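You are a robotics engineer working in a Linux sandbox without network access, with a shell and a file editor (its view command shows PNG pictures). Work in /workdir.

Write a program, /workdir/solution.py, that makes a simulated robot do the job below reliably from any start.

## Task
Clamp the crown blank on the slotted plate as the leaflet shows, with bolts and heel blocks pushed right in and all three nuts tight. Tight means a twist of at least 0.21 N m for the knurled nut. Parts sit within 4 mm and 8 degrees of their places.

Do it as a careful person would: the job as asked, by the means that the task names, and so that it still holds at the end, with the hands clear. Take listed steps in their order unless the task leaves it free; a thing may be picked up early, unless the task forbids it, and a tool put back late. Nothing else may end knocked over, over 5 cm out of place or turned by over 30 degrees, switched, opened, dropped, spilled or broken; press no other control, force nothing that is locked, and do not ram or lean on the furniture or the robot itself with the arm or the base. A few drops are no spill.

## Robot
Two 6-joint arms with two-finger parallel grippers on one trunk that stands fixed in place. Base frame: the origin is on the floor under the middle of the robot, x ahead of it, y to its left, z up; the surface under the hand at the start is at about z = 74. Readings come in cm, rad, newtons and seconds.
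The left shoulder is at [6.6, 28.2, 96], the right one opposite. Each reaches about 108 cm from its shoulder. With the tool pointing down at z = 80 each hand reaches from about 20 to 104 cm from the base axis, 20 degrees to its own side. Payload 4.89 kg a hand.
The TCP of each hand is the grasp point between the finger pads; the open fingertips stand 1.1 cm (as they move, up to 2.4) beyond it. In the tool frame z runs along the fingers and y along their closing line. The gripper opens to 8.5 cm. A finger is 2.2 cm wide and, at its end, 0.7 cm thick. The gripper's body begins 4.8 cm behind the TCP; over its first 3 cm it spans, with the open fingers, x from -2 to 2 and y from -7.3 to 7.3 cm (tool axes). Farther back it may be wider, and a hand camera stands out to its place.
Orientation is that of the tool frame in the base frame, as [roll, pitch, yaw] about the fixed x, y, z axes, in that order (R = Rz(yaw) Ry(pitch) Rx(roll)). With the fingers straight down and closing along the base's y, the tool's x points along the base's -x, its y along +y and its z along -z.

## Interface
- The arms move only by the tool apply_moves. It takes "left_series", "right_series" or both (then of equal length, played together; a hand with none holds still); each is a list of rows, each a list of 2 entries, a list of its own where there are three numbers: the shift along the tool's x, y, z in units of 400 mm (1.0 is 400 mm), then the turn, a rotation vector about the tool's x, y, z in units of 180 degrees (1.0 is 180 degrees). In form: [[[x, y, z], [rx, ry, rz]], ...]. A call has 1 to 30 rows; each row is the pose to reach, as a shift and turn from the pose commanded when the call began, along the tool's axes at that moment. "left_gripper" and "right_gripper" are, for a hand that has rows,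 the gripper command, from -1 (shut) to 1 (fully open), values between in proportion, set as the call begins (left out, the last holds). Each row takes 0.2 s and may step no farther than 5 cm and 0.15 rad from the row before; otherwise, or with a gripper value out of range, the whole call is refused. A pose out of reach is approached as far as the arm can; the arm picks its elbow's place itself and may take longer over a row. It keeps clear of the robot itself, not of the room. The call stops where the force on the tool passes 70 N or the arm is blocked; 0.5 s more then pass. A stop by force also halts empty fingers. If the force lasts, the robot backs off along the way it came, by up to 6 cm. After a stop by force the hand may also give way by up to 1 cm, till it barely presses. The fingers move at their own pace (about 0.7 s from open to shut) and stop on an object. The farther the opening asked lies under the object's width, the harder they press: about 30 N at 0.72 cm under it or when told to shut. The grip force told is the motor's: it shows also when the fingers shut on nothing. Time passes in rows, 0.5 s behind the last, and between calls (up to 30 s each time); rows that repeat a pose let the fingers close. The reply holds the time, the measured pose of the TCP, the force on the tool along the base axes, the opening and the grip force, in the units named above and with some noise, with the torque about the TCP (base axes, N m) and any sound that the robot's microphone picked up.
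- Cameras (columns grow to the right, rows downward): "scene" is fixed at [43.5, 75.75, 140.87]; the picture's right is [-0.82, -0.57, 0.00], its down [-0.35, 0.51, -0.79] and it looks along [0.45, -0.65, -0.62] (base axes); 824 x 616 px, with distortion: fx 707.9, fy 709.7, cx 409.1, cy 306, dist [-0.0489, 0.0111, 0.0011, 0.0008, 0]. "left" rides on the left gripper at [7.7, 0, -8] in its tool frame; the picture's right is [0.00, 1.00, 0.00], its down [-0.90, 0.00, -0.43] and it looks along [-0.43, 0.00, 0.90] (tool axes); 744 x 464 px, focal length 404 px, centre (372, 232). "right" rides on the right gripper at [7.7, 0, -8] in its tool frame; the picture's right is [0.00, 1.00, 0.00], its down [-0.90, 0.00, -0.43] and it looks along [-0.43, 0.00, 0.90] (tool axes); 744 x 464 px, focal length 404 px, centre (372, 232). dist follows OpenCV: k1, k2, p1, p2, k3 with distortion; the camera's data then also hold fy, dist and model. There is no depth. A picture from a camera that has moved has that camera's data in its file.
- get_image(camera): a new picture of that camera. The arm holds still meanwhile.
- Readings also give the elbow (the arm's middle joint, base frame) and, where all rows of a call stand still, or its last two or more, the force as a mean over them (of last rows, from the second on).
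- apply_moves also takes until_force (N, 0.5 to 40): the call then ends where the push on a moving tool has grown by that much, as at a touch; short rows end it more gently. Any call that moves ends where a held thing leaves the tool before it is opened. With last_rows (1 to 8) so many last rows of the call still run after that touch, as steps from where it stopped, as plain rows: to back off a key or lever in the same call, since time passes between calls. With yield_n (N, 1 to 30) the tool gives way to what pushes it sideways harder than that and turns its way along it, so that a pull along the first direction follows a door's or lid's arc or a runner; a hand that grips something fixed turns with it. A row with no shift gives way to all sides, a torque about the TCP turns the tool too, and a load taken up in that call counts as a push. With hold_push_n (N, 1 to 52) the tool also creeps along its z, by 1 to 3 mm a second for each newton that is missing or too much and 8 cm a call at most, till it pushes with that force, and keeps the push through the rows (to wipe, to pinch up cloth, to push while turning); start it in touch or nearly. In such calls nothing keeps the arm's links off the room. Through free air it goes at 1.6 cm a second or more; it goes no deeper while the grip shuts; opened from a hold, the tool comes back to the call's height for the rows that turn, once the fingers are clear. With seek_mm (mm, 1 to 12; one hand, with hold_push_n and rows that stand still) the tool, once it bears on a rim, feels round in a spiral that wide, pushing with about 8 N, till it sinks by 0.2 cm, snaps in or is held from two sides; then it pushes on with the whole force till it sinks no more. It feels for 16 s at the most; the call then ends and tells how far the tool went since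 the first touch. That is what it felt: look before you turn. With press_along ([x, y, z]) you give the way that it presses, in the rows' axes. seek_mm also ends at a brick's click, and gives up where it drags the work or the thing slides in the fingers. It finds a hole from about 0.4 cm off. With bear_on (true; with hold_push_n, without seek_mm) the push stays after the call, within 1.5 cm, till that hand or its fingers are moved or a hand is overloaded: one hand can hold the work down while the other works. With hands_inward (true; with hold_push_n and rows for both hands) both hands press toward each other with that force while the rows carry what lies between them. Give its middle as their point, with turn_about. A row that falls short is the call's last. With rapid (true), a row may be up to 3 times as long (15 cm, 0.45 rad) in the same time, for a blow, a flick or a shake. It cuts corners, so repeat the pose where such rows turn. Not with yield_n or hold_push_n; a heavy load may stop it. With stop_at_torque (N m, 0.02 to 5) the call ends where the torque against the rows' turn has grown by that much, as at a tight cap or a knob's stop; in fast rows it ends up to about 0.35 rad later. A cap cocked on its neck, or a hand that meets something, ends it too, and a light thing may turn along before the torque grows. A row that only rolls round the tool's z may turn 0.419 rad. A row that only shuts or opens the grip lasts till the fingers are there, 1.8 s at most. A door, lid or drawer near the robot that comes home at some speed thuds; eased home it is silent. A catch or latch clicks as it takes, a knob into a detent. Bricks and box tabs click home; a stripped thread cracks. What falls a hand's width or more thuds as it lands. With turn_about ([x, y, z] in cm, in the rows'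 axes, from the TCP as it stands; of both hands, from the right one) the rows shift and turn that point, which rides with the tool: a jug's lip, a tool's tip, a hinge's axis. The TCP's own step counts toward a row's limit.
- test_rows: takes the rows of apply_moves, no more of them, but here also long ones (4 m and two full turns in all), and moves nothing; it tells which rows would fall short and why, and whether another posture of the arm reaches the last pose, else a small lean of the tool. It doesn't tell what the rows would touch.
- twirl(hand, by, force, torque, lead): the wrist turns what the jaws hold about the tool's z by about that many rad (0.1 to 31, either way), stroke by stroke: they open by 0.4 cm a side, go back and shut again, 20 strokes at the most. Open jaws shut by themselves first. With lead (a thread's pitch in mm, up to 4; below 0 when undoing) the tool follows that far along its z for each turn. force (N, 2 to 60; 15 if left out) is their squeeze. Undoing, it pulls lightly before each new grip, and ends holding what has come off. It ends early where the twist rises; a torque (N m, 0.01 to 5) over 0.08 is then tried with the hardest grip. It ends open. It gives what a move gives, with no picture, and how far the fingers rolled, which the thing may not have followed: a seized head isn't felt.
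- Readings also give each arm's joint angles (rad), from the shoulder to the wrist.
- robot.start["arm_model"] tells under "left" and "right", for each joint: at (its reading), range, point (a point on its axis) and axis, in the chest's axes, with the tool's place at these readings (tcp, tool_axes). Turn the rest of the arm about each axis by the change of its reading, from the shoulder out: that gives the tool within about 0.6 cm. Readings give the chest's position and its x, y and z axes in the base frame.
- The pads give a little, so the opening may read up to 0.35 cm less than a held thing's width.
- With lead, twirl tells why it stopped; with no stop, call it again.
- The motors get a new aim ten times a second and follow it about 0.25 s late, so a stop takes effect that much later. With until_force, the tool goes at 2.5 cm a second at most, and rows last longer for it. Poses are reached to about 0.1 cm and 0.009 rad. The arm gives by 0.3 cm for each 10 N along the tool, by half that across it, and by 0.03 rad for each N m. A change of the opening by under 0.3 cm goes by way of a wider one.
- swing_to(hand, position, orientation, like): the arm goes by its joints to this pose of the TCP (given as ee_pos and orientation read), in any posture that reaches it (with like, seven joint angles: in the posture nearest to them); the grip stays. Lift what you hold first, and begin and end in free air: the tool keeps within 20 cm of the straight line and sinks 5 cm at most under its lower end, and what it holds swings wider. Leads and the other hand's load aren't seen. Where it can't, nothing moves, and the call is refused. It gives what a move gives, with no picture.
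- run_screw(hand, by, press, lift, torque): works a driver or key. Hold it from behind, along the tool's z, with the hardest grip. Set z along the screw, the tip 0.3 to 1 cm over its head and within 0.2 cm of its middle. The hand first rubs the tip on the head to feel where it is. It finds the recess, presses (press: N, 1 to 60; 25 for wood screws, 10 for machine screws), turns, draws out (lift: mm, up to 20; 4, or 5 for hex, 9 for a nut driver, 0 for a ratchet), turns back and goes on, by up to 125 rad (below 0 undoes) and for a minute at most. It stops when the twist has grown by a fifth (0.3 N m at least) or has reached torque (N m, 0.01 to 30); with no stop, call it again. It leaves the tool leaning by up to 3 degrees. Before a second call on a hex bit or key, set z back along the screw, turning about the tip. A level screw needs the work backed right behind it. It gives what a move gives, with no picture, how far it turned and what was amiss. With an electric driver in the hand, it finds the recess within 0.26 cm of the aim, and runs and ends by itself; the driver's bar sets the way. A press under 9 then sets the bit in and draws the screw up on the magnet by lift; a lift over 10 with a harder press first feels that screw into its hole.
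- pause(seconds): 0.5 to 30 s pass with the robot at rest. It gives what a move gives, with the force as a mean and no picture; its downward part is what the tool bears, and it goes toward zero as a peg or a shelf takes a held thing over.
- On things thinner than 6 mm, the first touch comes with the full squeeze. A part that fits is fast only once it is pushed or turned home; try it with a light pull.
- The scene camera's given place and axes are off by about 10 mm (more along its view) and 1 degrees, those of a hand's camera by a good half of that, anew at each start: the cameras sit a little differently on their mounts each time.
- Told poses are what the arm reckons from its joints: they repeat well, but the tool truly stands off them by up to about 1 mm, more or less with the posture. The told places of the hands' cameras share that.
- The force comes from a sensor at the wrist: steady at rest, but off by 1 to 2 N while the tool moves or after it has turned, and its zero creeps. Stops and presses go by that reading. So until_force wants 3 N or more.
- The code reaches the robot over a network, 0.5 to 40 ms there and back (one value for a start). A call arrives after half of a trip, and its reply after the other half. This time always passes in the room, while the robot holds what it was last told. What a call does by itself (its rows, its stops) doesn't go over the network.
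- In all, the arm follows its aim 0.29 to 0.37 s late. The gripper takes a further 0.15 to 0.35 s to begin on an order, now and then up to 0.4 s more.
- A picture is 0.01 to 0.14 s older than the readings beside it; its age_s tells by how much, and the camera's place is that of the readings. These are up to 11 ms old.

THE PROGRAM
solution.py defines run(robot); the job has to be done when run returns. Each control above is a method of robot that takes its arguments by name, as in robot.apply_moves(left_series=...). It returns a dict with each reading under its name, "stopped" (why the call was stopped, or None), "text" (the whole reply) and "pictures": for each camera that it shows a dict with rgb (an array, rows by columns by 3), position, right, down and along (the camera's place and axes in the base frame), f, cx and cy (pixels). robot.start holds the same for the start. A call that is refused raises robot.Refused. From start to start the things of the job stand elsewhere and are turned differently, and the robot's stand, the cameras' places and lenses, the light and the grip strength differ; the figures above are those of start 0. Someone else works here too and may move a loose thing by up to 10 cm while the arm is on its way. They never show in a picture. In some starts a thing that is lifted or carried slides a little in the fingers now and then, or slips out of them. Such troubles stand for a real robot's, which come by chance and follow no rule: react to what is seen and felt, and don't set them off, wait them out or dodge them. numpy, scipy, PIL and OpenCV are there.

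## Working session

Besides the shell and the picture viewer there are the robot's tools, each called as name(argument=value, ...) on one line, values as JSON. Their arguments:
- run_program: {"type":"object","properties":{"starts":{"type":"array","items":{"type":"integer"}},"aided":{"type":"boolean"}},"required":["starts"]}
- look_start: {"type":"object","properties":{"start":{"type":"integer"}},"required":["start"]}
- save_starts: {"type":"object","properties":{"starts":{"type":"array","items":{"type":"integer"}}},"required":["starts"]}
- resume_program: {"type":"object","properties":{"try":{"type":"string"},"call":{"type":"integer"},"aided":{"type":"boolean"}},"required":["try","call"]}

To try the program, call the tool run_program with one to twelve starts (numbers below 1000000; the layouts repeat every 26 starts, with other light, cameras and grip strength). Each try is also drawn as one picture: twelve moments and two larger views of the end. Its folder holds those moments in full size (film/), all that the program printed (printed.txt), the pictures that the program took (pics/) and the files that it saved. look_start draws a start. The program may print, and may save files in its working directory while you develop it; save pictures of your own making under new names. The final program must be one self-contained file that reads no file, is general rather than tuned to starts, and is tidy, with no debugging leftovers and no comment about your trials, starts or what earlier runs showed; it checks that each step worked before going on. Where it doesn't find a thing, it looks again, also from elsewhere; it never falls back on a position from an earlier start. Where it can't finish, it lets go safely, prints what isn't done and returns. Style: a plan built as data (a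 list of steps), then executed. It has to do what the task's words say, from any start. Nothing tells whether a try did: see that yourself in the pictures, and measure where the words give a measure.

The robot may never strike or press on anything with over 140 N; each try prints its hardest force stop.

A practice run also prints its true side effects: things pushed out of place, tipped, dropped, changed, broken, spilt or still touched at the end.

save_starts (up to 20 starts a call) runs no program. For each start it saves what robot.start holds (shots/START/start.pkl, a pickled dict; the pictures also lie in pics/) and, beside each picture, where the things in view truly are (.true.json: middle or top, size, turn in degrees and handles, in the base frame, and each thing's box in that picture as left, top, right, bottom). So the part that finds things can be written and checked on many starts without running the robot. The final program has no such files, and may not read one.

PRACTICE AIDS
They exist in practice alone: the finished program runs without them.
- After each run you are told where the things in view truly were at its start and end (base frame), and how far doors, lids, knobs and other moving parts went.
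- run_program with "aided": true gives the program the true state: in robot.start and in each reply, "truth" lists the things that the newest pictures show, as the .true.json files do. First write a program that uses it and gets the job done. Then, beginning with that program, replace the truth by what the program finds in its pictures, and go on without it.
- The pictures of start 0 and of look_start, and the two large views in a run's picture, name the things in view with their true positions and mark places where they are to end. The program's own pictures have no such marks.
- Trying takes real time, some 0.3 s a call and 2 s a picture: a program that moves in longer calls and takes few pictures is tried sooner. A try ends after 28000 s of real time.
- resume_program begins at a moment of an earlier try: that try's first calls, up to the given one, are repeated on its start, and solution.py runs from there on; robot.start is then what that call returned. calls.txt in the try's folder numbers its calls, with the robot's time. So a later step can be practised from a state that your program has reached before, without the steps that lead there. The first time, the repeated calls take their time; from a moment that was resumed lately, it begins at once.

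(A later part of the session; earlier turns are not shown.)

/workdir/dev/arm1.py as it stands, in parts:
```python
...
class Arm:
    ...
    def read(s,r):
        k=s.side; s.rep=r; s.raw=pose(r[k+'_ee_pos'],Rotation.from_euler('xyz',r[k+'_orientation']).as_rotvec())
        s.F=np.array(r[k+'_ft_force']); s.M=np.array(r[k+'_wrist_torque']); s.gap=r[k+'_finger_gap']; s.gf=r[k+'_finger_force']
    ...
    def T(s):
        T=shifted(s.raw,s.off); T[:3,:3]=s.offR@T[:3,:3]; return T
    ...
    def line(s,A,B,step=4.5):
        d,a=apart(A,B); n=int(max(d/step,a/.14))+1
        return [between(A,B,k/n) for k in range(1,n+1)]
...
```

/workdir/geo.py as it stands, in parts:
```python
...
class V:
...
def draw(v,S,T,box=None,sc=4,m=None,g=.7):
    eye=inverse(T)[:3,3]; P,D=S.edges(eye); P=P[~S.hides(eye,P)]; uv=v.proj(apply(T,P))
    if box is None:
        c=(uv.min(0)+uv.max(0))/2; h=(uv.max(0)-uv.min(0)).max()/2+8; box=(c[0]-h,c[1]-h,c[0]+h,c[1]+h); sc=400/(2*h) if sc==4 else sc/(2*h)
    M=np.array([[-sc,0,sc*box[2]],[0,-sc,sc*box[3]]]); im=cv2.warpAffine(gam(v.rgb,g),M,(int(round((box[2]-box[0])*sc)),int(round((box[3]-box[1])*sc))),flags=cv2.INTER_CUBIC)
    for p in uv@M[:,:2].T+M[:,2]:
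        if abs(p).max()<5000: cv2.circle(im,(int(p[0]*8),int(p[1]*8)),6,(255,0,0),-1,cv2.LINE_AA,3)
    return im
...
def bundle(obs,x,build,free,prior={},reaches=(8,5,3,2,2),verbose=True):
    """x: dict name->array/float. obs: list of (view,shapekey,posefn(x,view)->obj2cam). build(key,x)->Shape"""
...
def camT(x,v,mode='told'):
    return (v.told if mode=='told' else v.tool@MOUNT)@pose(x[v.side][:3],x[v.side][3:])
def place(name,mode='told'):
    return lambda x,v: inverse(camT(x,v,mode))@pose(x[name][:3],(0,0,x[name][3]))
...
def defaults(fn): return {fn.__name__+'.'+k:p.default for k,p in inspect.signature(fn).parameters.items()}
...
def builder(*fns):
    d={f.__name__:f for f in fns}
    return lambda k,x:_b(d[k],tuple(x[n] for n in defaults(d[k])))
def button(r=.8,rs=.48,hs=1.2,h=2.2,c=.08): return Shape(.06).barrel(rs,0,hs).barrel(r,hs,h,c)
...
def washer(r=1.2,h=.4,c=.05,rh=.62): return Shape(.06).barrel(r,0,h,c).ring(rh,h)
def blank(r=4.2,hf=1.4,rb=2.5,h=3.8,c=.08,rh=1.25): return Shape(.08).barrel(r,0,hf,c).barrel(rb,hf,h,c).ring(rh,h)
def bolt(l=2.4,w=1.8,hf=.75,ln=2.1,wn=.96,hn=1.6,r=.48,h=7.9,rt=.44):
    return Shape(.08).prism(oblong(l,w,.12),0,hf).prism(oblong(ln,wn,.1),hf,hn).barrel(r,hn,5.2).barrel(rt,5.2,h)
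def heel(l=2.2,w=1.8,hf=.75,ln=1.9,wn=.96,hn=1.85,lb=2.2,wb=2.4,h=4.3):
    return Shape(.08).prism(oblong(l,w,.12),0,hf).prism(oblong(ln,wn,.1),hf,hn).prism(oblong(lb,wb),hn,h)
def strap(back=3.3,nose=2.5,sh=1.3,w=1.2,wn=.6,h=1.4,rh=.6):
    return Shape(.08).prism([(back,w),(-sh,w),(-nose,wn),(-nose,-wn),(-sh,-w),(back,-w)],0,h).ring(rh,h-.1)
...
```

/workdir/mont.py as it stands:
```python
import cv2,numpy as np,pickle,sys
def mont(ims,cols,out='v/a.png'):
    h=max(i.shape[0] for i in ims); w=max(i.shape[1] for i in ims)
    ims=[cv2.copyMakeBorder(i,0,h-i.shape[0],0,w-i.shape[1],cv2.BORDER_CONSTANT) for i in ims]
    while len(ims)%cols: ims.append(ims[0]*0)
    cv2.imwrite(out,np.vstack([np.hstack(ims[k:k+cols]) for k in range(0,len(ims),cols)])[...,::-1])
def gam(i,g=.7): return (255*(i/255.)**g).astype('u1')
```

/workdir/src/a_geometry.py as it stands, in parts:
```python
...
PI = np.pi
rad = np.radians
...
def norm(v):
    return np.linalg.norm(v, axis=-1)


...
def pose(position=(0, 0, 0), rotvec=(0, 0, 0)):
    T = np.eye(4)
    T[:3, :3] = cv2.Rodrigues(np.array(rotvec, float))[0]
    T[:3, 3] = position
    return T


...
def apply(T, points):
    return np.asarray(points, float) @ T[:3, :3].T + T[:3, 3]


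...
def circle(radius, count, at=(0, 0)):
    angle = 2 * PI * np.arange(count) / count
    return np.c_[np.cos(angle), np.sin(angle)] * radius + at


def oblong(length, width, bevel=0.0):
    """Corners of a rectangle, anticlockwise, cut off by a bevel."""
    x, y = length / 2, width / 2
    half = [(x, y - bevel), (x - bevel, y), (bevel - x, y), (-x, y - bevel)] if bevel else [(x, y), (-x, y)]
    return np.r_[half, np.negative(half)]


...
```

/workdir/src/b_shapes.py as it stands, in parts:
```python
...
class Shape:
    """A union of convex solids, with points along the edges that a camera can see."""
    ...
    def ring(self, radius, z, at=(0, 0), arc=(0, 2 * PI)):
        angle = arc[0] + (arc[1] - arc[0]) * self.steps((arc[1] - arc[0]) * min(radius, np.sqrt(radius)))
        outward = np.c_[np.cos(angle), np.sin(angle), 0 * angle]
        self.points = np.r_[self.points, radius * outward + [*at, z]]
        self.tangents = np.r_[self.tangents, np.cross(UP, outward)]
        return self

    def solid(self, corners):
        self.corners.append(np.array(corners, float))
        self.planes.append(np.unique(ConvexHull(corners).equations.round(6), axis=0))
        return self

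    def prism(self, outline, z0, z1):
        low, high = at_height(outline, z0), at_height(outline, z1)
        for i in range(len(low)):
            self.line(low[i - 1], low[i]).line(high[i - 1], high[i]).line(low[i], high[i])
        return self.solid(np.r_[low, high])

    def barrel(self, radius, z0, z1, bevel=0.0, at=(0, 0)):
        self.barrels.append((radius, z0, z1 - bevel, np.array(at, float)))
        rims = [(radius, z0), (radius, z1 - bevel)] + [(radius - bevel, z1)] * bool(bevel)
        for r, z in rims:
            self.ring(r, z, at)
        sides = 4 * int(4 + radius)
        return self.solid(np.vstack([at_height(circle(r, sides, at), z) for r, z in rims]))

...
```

View /workdir/v/a.png

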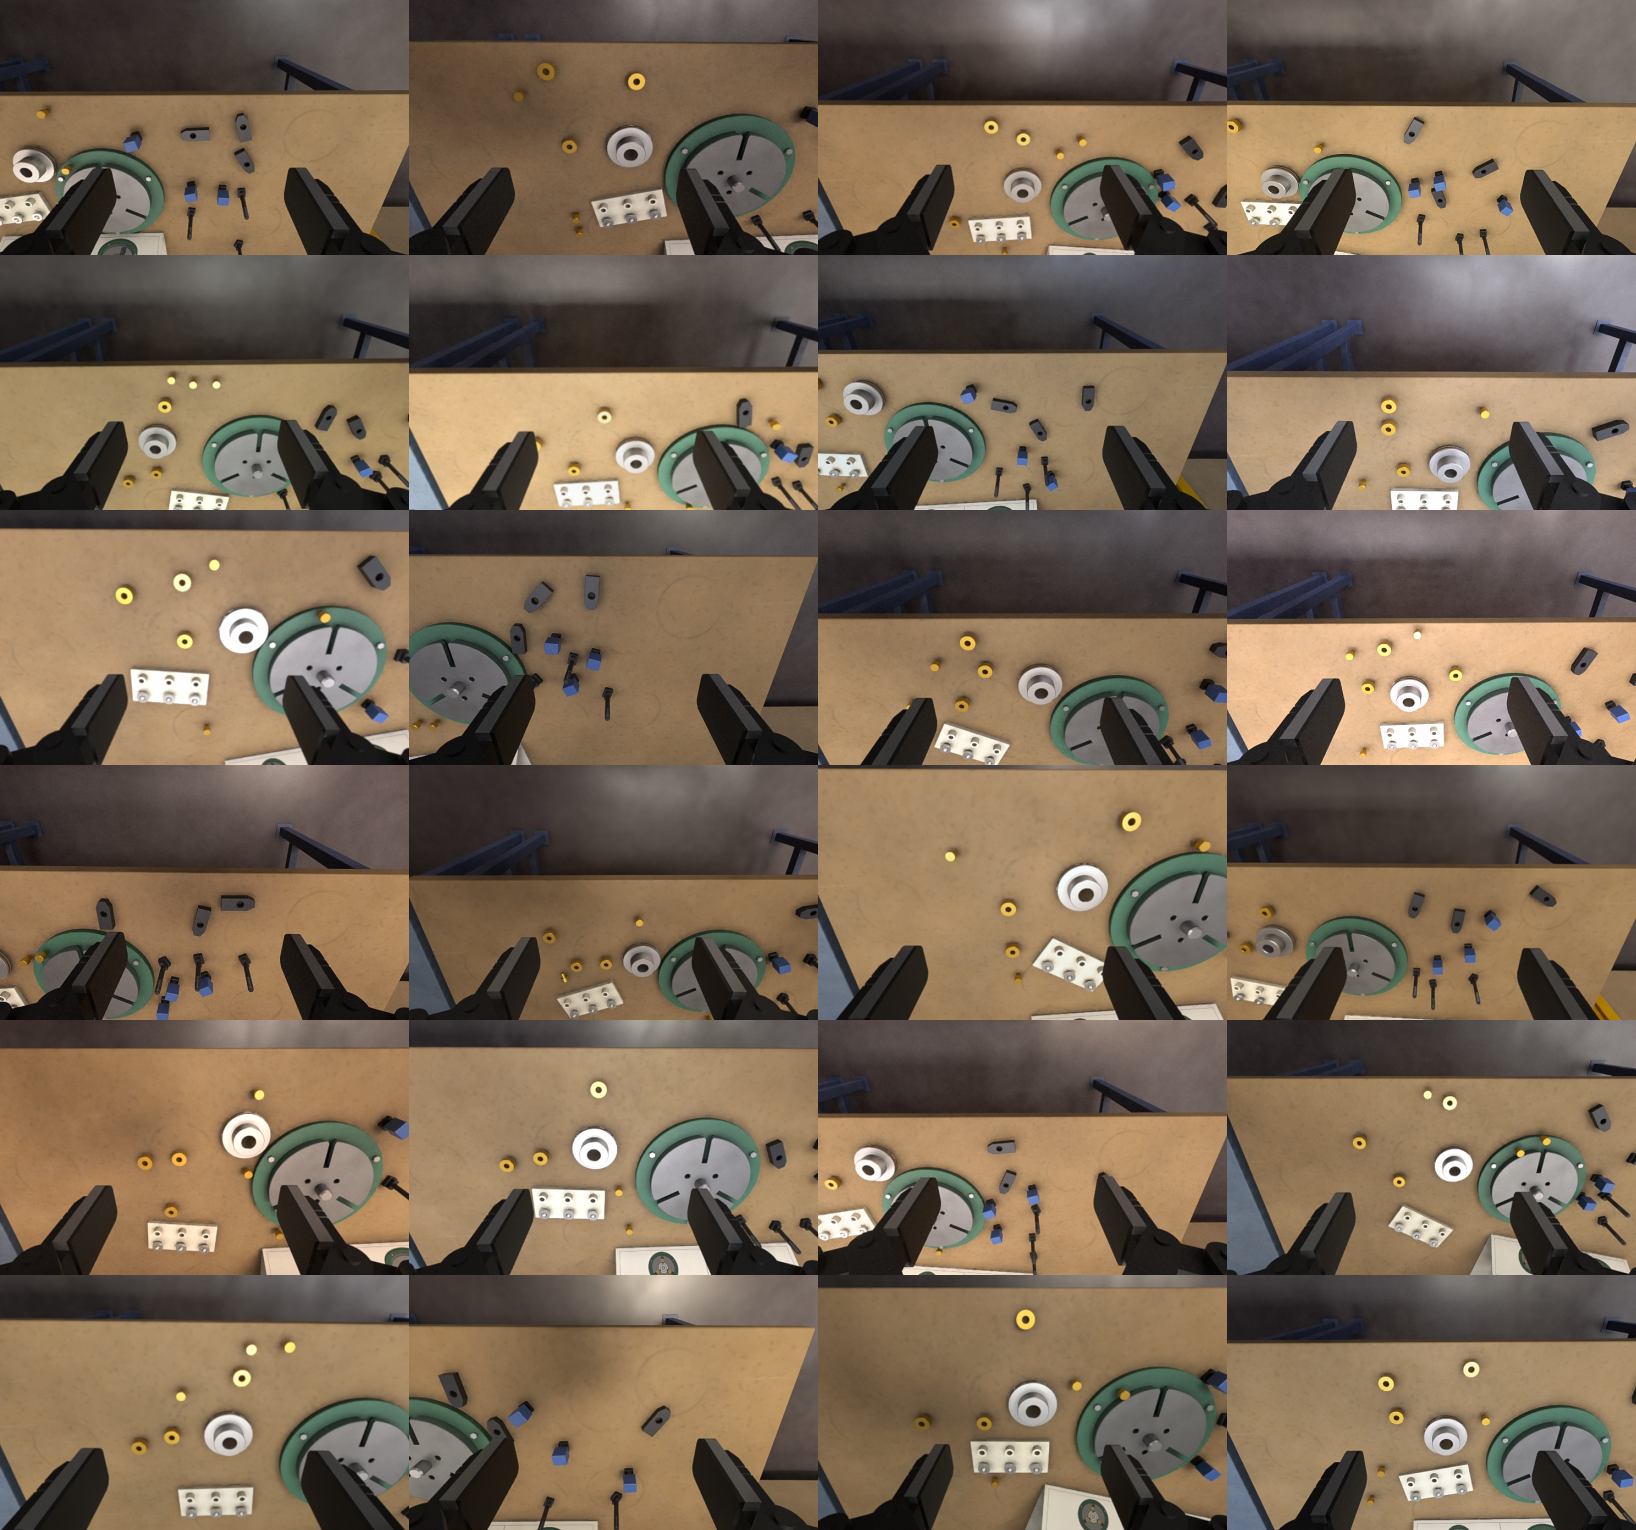

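```bash
cd /workdir && cat > t7.py <<'E'
from geo import *
import json,os
SH={'rest button':button(),'crown blank':blank(),'tee bolt':bolt(),'heel block':heel(),'strap clamp':strap(),'clamp washer':washer()}
P={}
for d in os.listdir('shots'):
    s=pickle.load(open(f'shots/{d}/start.pkl','rb'))
    for c in('left','right'):
        rgb=s['pictures'][c]['rgb']; im=cv2.GaussianBlur(rgb.astype('f4'),(0,0),.7); L=np.log(im+8)
        u,v=L[...,0]-L[...,1],L[...,1]-L[...,2]
        m=(u>.05)&(u<.5)&(v>.2)&(v<.7)&(im[...,1]>50); t=np.median(L[m],0); N=L-t
        F=np.dstack([N[...,0]-N[...,1],N[...,1]-N[...,2],N[...,1]])
        P.setdefault('ref',[]).append([[t[0]-t[1],t[1]-t[2],np.exp(t[1])-8]])
        p=s['pictures'][c]; R=np.array([p['right'],p['down'],p['along']]); yy,xx=np.mgrid[:464,:744]; ray=np.dstack([(xx-372)/404,(yy-232)/404,xx*0+1])@R; W=p['position']+ray*((74-p['position'][2])/ray[...,2:])
        tb=cv2.erode((m&(W[...,0]>60)).astype('u1'),np.ones((7,7)))>0; P.setdefault('table',[]).append(F[tb][::400])
        g=cv2.erode(((u<-.1)&(v>-.05)&(W[...,0]>60)).astype('u1'),np.ones((5,5)))>0; P.setdefault('green',[]).append(F[g][::60])
        for th in json.load(open(f'shots/{d}/pics/000_{c}.true.json'))['things']:
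            x0,y0,x1,y1=th['box']; 
            if y1>285 and not(230<x0 and x1<510) or x0<5 or x1>738 or y1>460: continue
            S=SH[th['name']]; T=pose(th['centre'],(0,0,rad(th['yaw'])))@pose(-S.middle)
            pr=lambda X:(lambda q:q[:,:2]/q[:,2:]*404+[372,232])((apply(T,X)-p['position'])@R.T)
            h=S.hull; bb=pr(np.array(list(itertools.product(*zip(h.min(0),h.max(0)))))); off=np.array([x0+x1,y0+y1])/2-(bb.min(0)+bb.max(0))/2
            M=np.zeros((464,744),'u1')
            for k in (S.corners[-1:] if th['name']=='heel block' else S.corners): cv2.fillConvexPoly(M,cv2.convexHull((pr(k)+off).round().astype('i4')),1)
            M=cv2.erode(M,np.ones((5,5)))>0; f=F[M]; P.setdefault(th['name'],[]).append(f[::len(f)//40+1])
col={'table':(200,120,60),'green':(0,200,0),'rest button':(255,255,0),'crown blank':(255,255,255),'tee bolt':(255,0,0),'heel block':(60,100,255),'strap clamp':(255,0,255),'clamp washer':(0,255,255)}
A=np.zeros((700,700,3),'u1'); B=A.copy()
for I in(A,B):
    for k in np.arange(-3,3,.5): cv2.line(I,(int(350+k*220),0),(int(350+k*220),700),(60,60,60)); cv2.line(I,(0,int(220-k*220)),(700,int(220-k*220)),(60,60,60))
for k,v in P.items():
    v=np.vstack(v); print(k,len(v),np.percentile(v,[1,10,50,90,99],axis=0).T.round(2).tolist())
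    if k in col:
        for a,b,c in v:
            cv2.circle(A,(int(350+b*220),int(220-a*220)),0,col[k]); cv2.circle(B,(int(350+b*220),int(220-c*220)),0,col[k])
mont([A,B],2)
E
python3 t7.py
```

```text
Traceback (most recent call last):
  File "/workdir/t7.py", line 17, in <module>
    x0,y0,x1,y1=th['box'];
                ~~^^^^^^^
KeyError: 'box'
```

View /workdir/v/a.png

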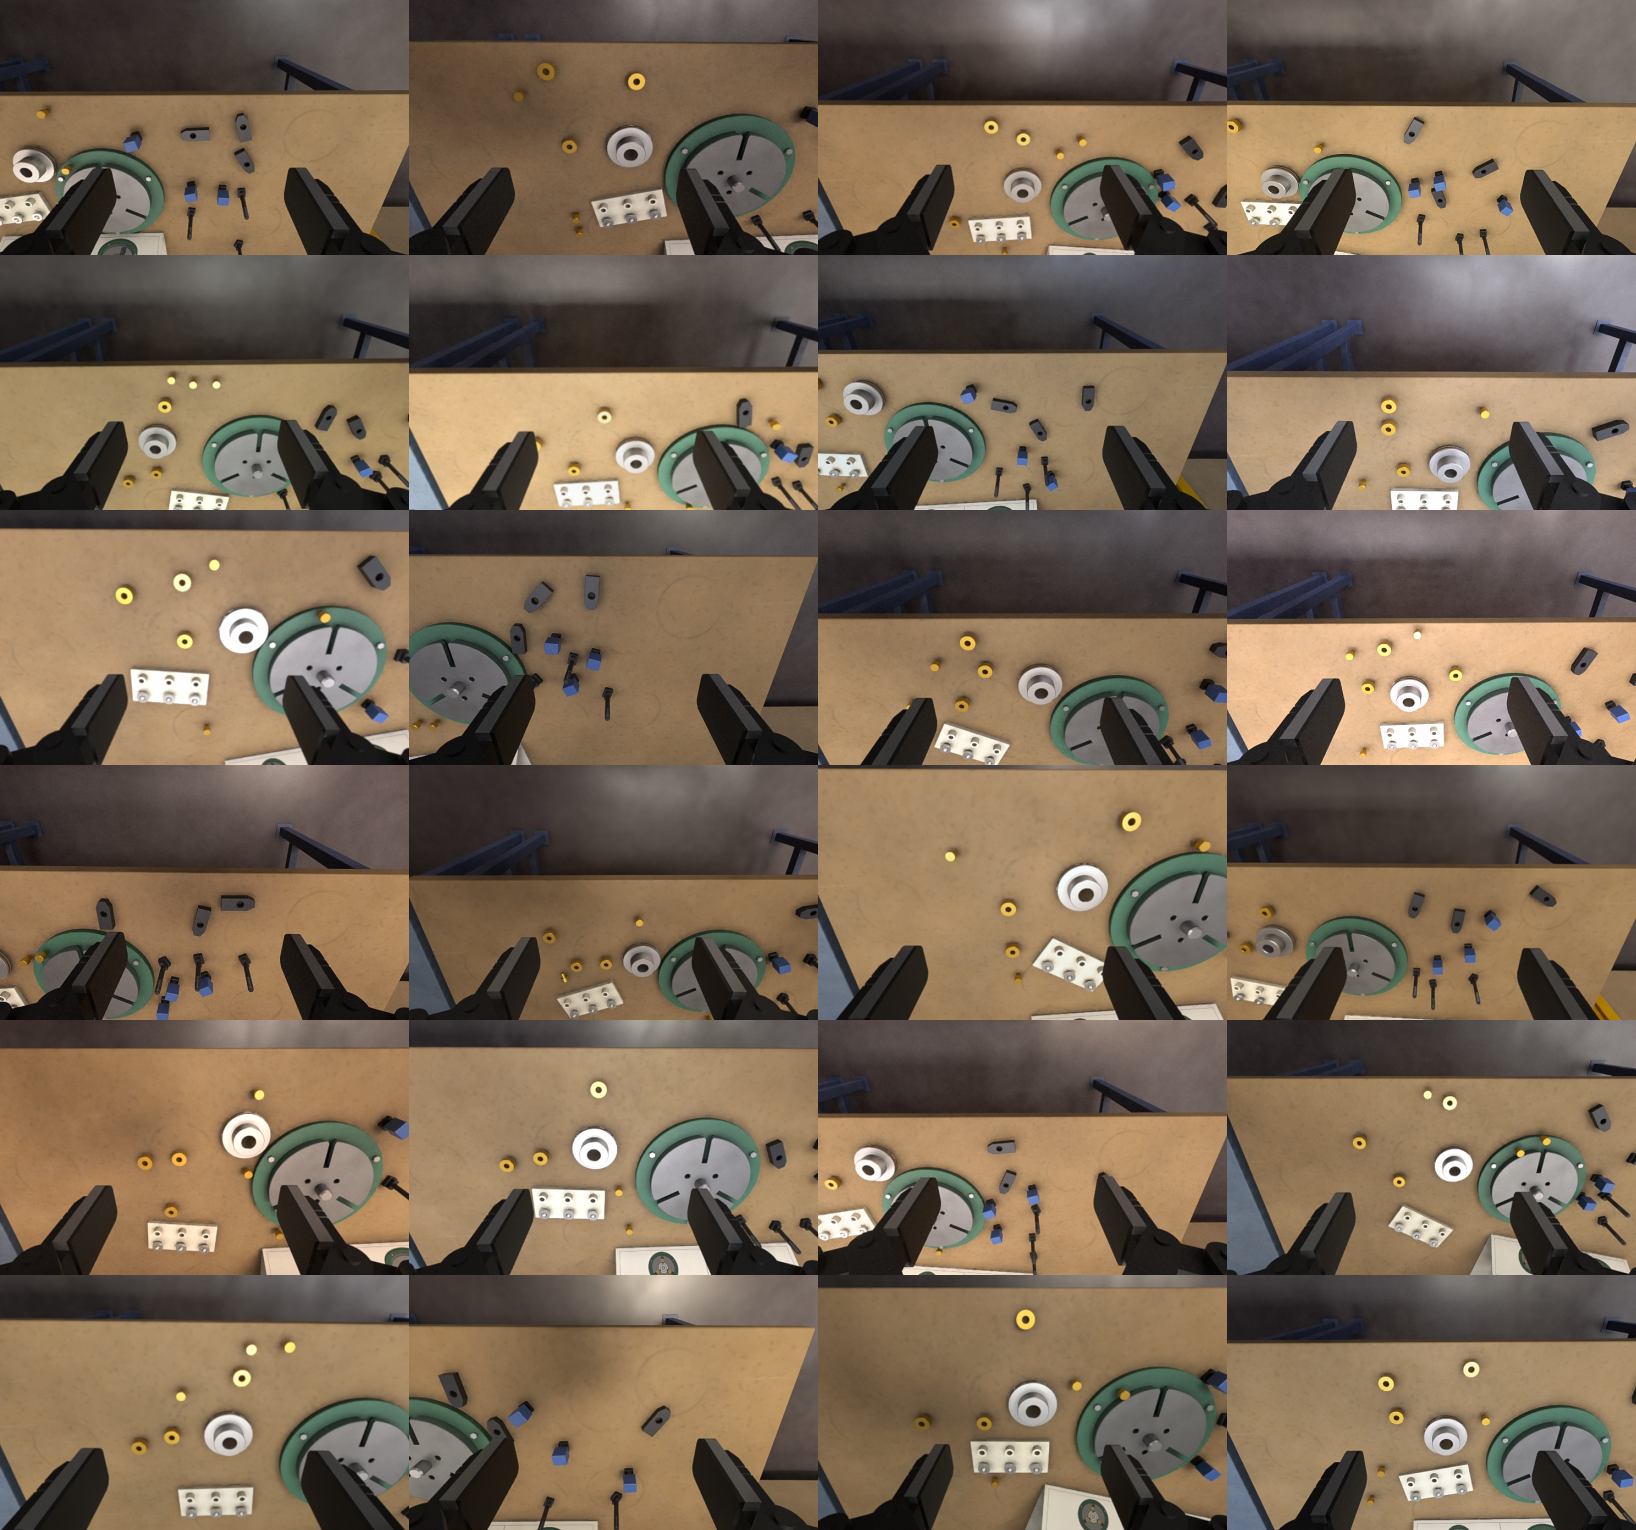

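```bash
cd /workdir && sed -i "s/x0,y0,x1,y1=th\['box'\];/x0,y0,x1,y1=th.get('box',[0,0,0,0])/" t7.py && python3 t7.py
```

```text
ref 68 [[0.14, 0.16, 0.19, 0.23, 0.28], [0.22, 0.25, 0.3, 0.34, 0.36], [96.0, 106.16, 130.12, 159.88, 185.86]]
table 23576 [[-0.02, -0.01, 0.0, 0.01, 0.03], [-0.05, -0.02, -0.0, 0.02, 0.04], [-0.33, -0.1, 0.0, 0.08, 0.15]]
green 7061 [[-0.58, -0.54, -0.49, -0.43, -0.36], [-0.2, -0.16, -0.14, -0.11, -0.05], [-1.0, -0.7, -0.15, -0.01, 0.06]]
tee bolt 2139 [[-0.2, -0.17, -0.07, 0.01, 0.06], [-0.34, -0.31, -0.19, -0.02, 0.05], [-1.57, -1.35, -0.97, -0.33, -0.03]]
heel block 3293 [[-0.51, -0.46, -0.39, -0.28, -0.16], [-0.76, -0.73, -0.67, -0.6, -0.45], [-1.03, -0.88, -0.23, -0.08, 0.0]]
strap clamp 4032 [[-0.2, -0.19, -0.17, -0.05, 0.04], [-0.35, -0.34, -0.31, -0.15, 0.01], [-2.0, -1.33, -0.58, -0.28, -0.09]]
rest button 2901 [[-0.22, -0.18, 0.02, 0.16, 0.21], [-0.15, 0.05, 0.49, 0.81, 0.99], [-0.68, -0.45, 0.23, 0.55, 0.69]]
crown blank 1240 [[-0.25, -0.19, -0.15, -0.01, 0.02], [-0.31, -0.29, -0.26, -0.06, 0.01], [-1.02, -0.67, 0.21, 0.59, 0.85]]
clamp washer 2912 [[-0.2, -0.18, -0.16, -0.14, -0.13], [-0.29, -0.28, -0.25, -0.22, -0.2], [-0.13, 0.02, 0.18, 0.45, 0.62]]
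```

View /workdir/v/a.png

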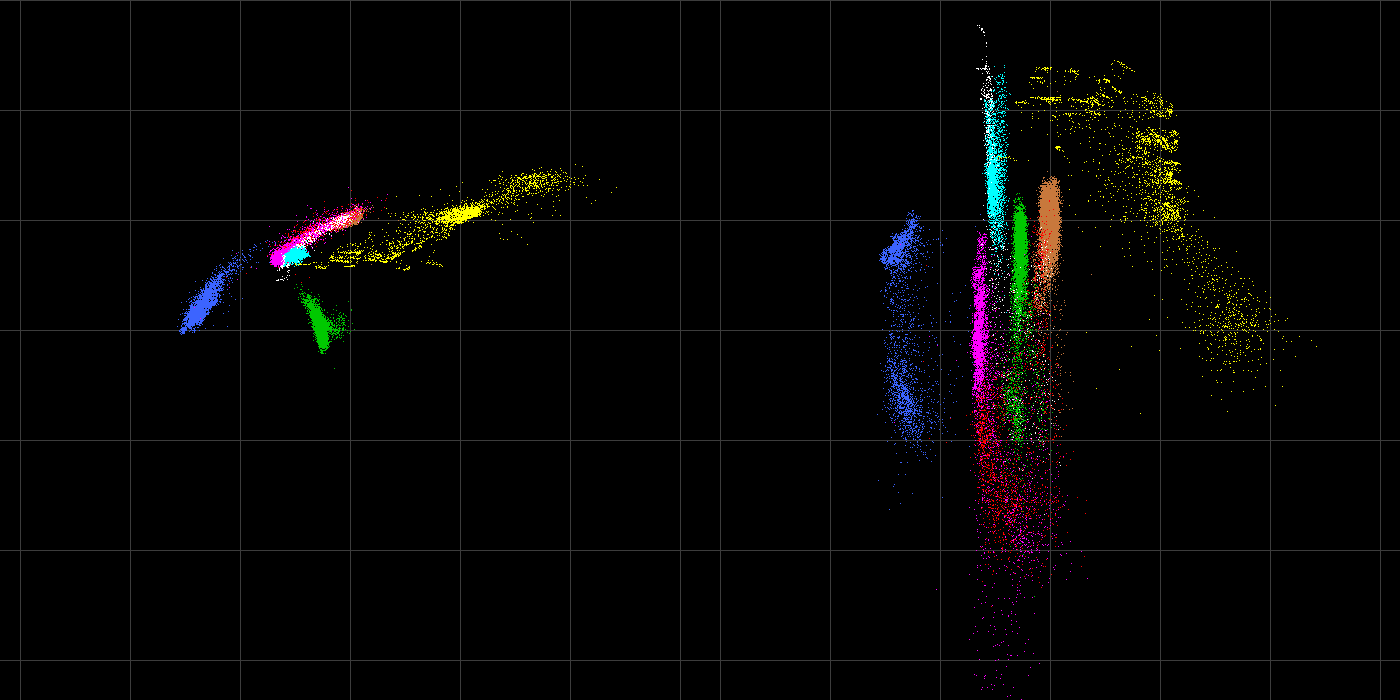

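```bash
cd /workdir && python3 -c "
from geo import *
L=pickle.load(open('runs/007_start0/log.pkl','rb'))
print([(i,l[0],l[1][0]) for i,l in enumerate(L)])
print(pickle.load(open('x1.pkl','rb'))['right'],pickle.load(open('x1.pkl','rb'))['left'])
"; cat t3.py
```

```text
[(0, 'leaf', 'l'), (1, 'leaf', 'l'), (2, 'leaf', 'l'), (3, 'plate', 'l'), (4, 'plate', 'l'), (5, 'plate', 'l'), (6, 'plate', 'l'), (7, 'plate', 'l'), (8, 'plate', 'l'), (9, 'plate', 'l'), (10, 'plate', 'l'), (11, 'plate', 'l'), (12, 'slot', 'l'), (13, 'heel', 'l'), (14, 'heel', 'l'), (15, 'heel', 'l'), (16, 'button', 'l'), (17, 'strap', 'l'), (18, 'strap', 'l'), (19, 'bolt', 'l'), (20, 'bolt', 'l'), (21, 'grip', 'l'), (22, 'grip', 'l'), (23, 'grip', 'l'), (24, 'grip', 'l'), (25, 'grip', 'l'), (26, 'grip', 'l'), (27, 'leaf', 'r'), (28, 'leaf', 'r'), (29, 'leaf', 'r'), (30, 'washer', 'r'), (31, 'washer', 'r'), (32, 'blank', 'r'), (33, 'blank', 'r'), (34, 'nut', 'r'), (35, 'nut', 'r')]
[-0.296  0.033  0.221 -0.007  0.009 -0.005] [ 0.368  0.387  0.411  0.006 -0.006  0.002]
from geo import *
L=[V(l) for l in pickle.load(open('runs/007_start0/log.pkl','rb'))]
L5=[V(l) for l in pickle.load(open('runs/005_start0/log.pkl','rb'))[:-1]]
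x=pickle.load(open('x0.pkl','rb')); fns=(button,nut,washer,blank,bolt,heel,strap); B=builder(plate,*fns)
for f in fns: x.update(defaults(f))
x['right']=np.zeros(6)
x.update(H=np.array([72.8,16.9,74,rad(15)]),U=np.array([67.1,.2,74,0]),S=np.array([72,28.6,74,rad(92)]),B=np.array([87.6,39.4,74,rad(4)]),W=np.array([94.1,-14.2,75.8,0]),K=np.array([79.1,-5.6,74,0]),K2=np.array([80.3,-6.2,74,0]),N=np.array([82.6,-21.6,74,0]))
ims=[]
for n,f,vs in (('H',heel,[L[14],L[15],L[12],L[3],L[4],L[8]]),('U',button,[L[16],L5[7],L5[8],L5[12]]),('S',strap,[L[17],L[18],L5[7],L5[8],L5[9]]),('B',bolt,[L[19],L[20],L[13],L[14]]),('W',washer,[L5[6],L5[5],L5[3]]),('K',blank,[L[3],L[9],L[10]])):
    print(n); x=bundle([(v,f.__name__,place(n)) for v in vs],x,B,[n],reaches=(6,4),verbose=False)
    x=bundle([(v,f.__name__,place(n)) for v in vs],x,B,[n]+list(defaults(f)),{k:.03 for k in defaults(f)},reaches=(4,3,2,2,1.5))
    ims+=[draw(v,B(f.__name__,x),place(n)(x,v)) for v in vs[:2 if n in 'HB' else 1]]
obs=[(L[i],'plate',place('P')) for i in (32,33)]+[(L[i],'blank',place('K2')) for i in (32,33)]+[(L[i],'nut',place('N')) for i in (34,35)]+[(L[i],'washer',place('W')) for i in (30,31)]
x=bundle(obs,x,B,['right'],reaches=(16,16,12,8,6,4))
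x=bundle(obs+[(L5[6],'nut',place('N'))],x,B,['right','K2','N','W']+[k for f in (blank,nut,washer) for k in defaults(f)],{k:.05 for k in x if '.' in k},reaches=(4,3,2,2,1.5))
ims+=[draw(v,B(k,x),f(x,v)) for v,k,f in (obs[2],obs[5],obs[6],obs[7])]
pickle.dump(x,open('x1.pkl','wb'))
mont(ims,4)
mont([gam(L[i].rgb[::-1,::-1],.5)[:240] for i in (21,23,24,26)],2,'v/b.png')
```

```bash
cd /workdir && cat > t8.py <<'E'
from geo import *
L=[V(l) for l in pickle.load(open('runs/007_start0/log.pkl','rb'))]
mont([L[i].rgb for i in (0,2,27,29,30,31)],2)
E
python3 t8.py
```

```text
(no output)
```

View /workdir/v/a.png

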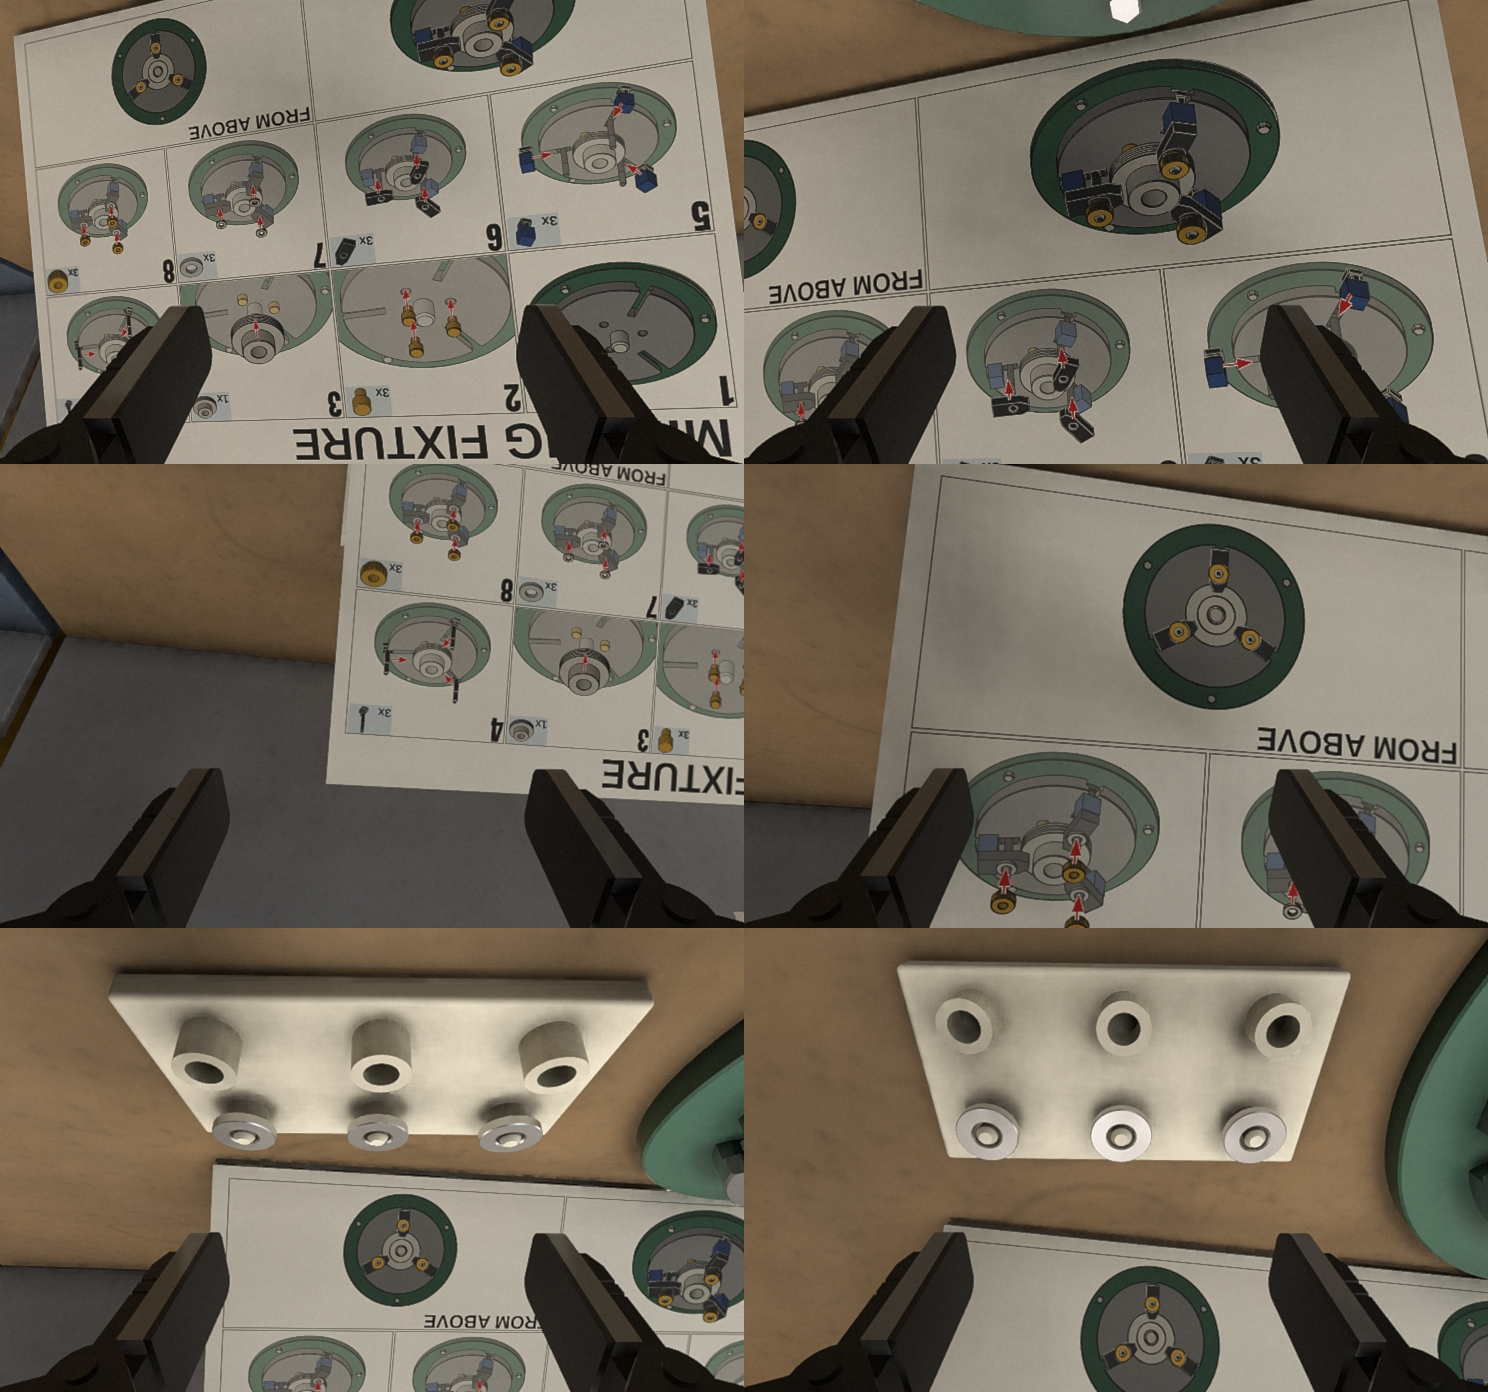

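```bash
cd /workdir && cat > t8.py <<'E'
from geo import *
L=[V(l) for l in pickle.load(open('runs/007_start0/log.pkl','rb'))]
L5=[V(l) for l in pickle.load(open('runs/005_start0/log.pkl','rb'))[:-1]]
x=pickle.load(open('x1.pkl','rb'))
def rack(l=8,w=15.6,h=.8,xc=-2,rc=.9,hc=2.3,rh=.55,p=5.2,xw=2,zw=1.8):
    S=Shape(.15).prism(oblong(l,w),0,h)
    for k in(-1,0,1): S.barrel(rc,h,hc,at=(xc,k*p)).ring(rh,hc,(xc,k*p)).barrel(1.2,zw,zw+.4,at=(xw,k*p)).ring(.58,zw+.4,(xw,k*p))
    return S
def leaf(w=44,d=16,h=26.4,z0=.3):
    S=Shape(.3); c=[[0,-w/2,z0],[0,w/2,z0],[d,w/2,h],[d,-w/2,h]]
    for i in range(4): S.line(c[i-1],c[i])
    return S.solid(c+[[d,w/2,0],[d,-w/2,0]])
B=builder(rack,leaf); x.update(defaults(rack)); x.update(defaults(leaf))
x['R']=np.array([92.2,-14.5,74,rad(9.5)]); x['F']=np.array([102.5,-3,74,.02])
pr={'R':[1,1,1e-4,1],'F':[1,1,1e-4,1]}
o1=[(v,'rack',place('R')) for v in (L[30],L[31],L5[6],L5[5],L5[3])]
x=bundle(o1,x,B,['R']+list(defaults(rack)),pr,(10,8,5,3,2,2))
o2=[(v,'leaf',place('F')) for v in [L[i] for i in(0,1,2,27,28,29,30,31)]+L5[:7]]
x=bundle(o2,x,B,['F']+list(defaults(leaf)),pr,(12,12,8,5,3,2,2))
mont([draw(v,B(k,x),f(x,v),(0,0,744,464),.8) for v,k,f in (o1[0],o1[1],o2[3],o2[8])],2)
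E
python3 t8.py
```

```text
med [0.6   0.452 0.772 0.545 0.463] all 0.569
{'R': [92.2554, -14.5373, 74.0, 0.1665], 'rack.l': 7.7396, 'rack.w': 15.0692, 'rack.h': 0.9445, 'rack.xc': -2.2907, 'rack.rc': 0.8976, 'rack.hc': 2.32, 'rack.rh': 0.5265, 'rack.p': 5.2032, 'rack.xw': 1.9189, 'rack.zw': 1.8138}
med [ 2.576  1.017  0.139  1.625 -1.     0.837  0.218  1.615  0.452  0.196  0.153  1.433  0.394  1.502  0.417] all 0.357
{'F': [102.3244, -3.3308, 74.0, 0.0314], 'leaf.w': 43.7357, 'leaf.d': 13.9078, 'leaf.h': 26.702, 'leaf.z0': 0.1601}
```

View /workdir/v/a.png

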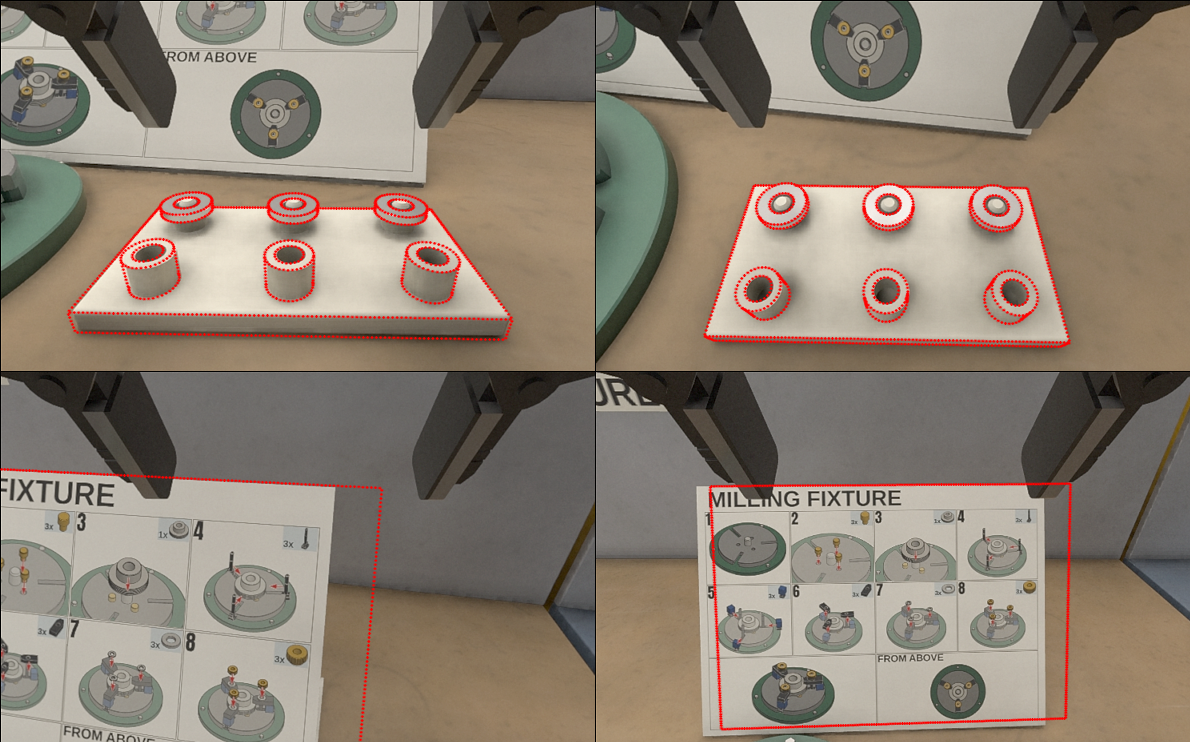

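```bash
cd /workdir && python3 - <<'E'
s=open('t8.py').read()
s=s.replace("x=bundle(o2,","""
def bp(v,px,py):
    T=camT(x,v); d=T[:3,:3]@np.r_[(np.array([744-(px-596)/.8,464-(py-372)/.8])-v.c)/v.f,1]; return T[:3,3]+d*(74.3-T[2,3])/d[2]
a,b=bp(L5[0],703,735),bp(L5[0],1044,724); print(a,b,norm(a-b)); x['F']=np.r_[(a+b)[:2]/2,74,np.arctan2(*(a-b)[1::-1])-PI/2]; x['leaf.w']=norm(a-b)
x=bundle(o2,""").replace("(12,12,8,5,3,2,2)","(20,20,12,12,8,5,3,2,2)")
exec(s)
E
```

```text
med [0.6   0.452 0.772 0.545 0.463] all 0.569
{'R': [92.2554, -14.5373, 74.0, 0.1665], 'rack.l': 7.7396, 'rack.w': 15.0692, 'rack.h': 0.9445, 'rack.xc': -2.2907, 'rack.rc': 0.8976, 'rack.hc': 2.32, 'rack.rh': 0.5265, 'rack.p': 5.2032, 'rack.xw': 1.9189, 'rack.zw': 1.8138}
[100.897  20.471  74.3  ] [102.254 -21.968  74.3  ] 42.46002376125058
med [0.291 0.061 0.102 0.376 0.377 0.598 0.673 0.163 0.175 0.166 0.17  0.12  0.223 0.109 0.161] all 0.184
{'F': [101.1443, -0.887, 74.0, 0.0313], 'leaf.w': 42.0344, 'leaf.d': 15.0042, 'leaf.h': 26.7032, 'leaf.z0': 0.6677}
```

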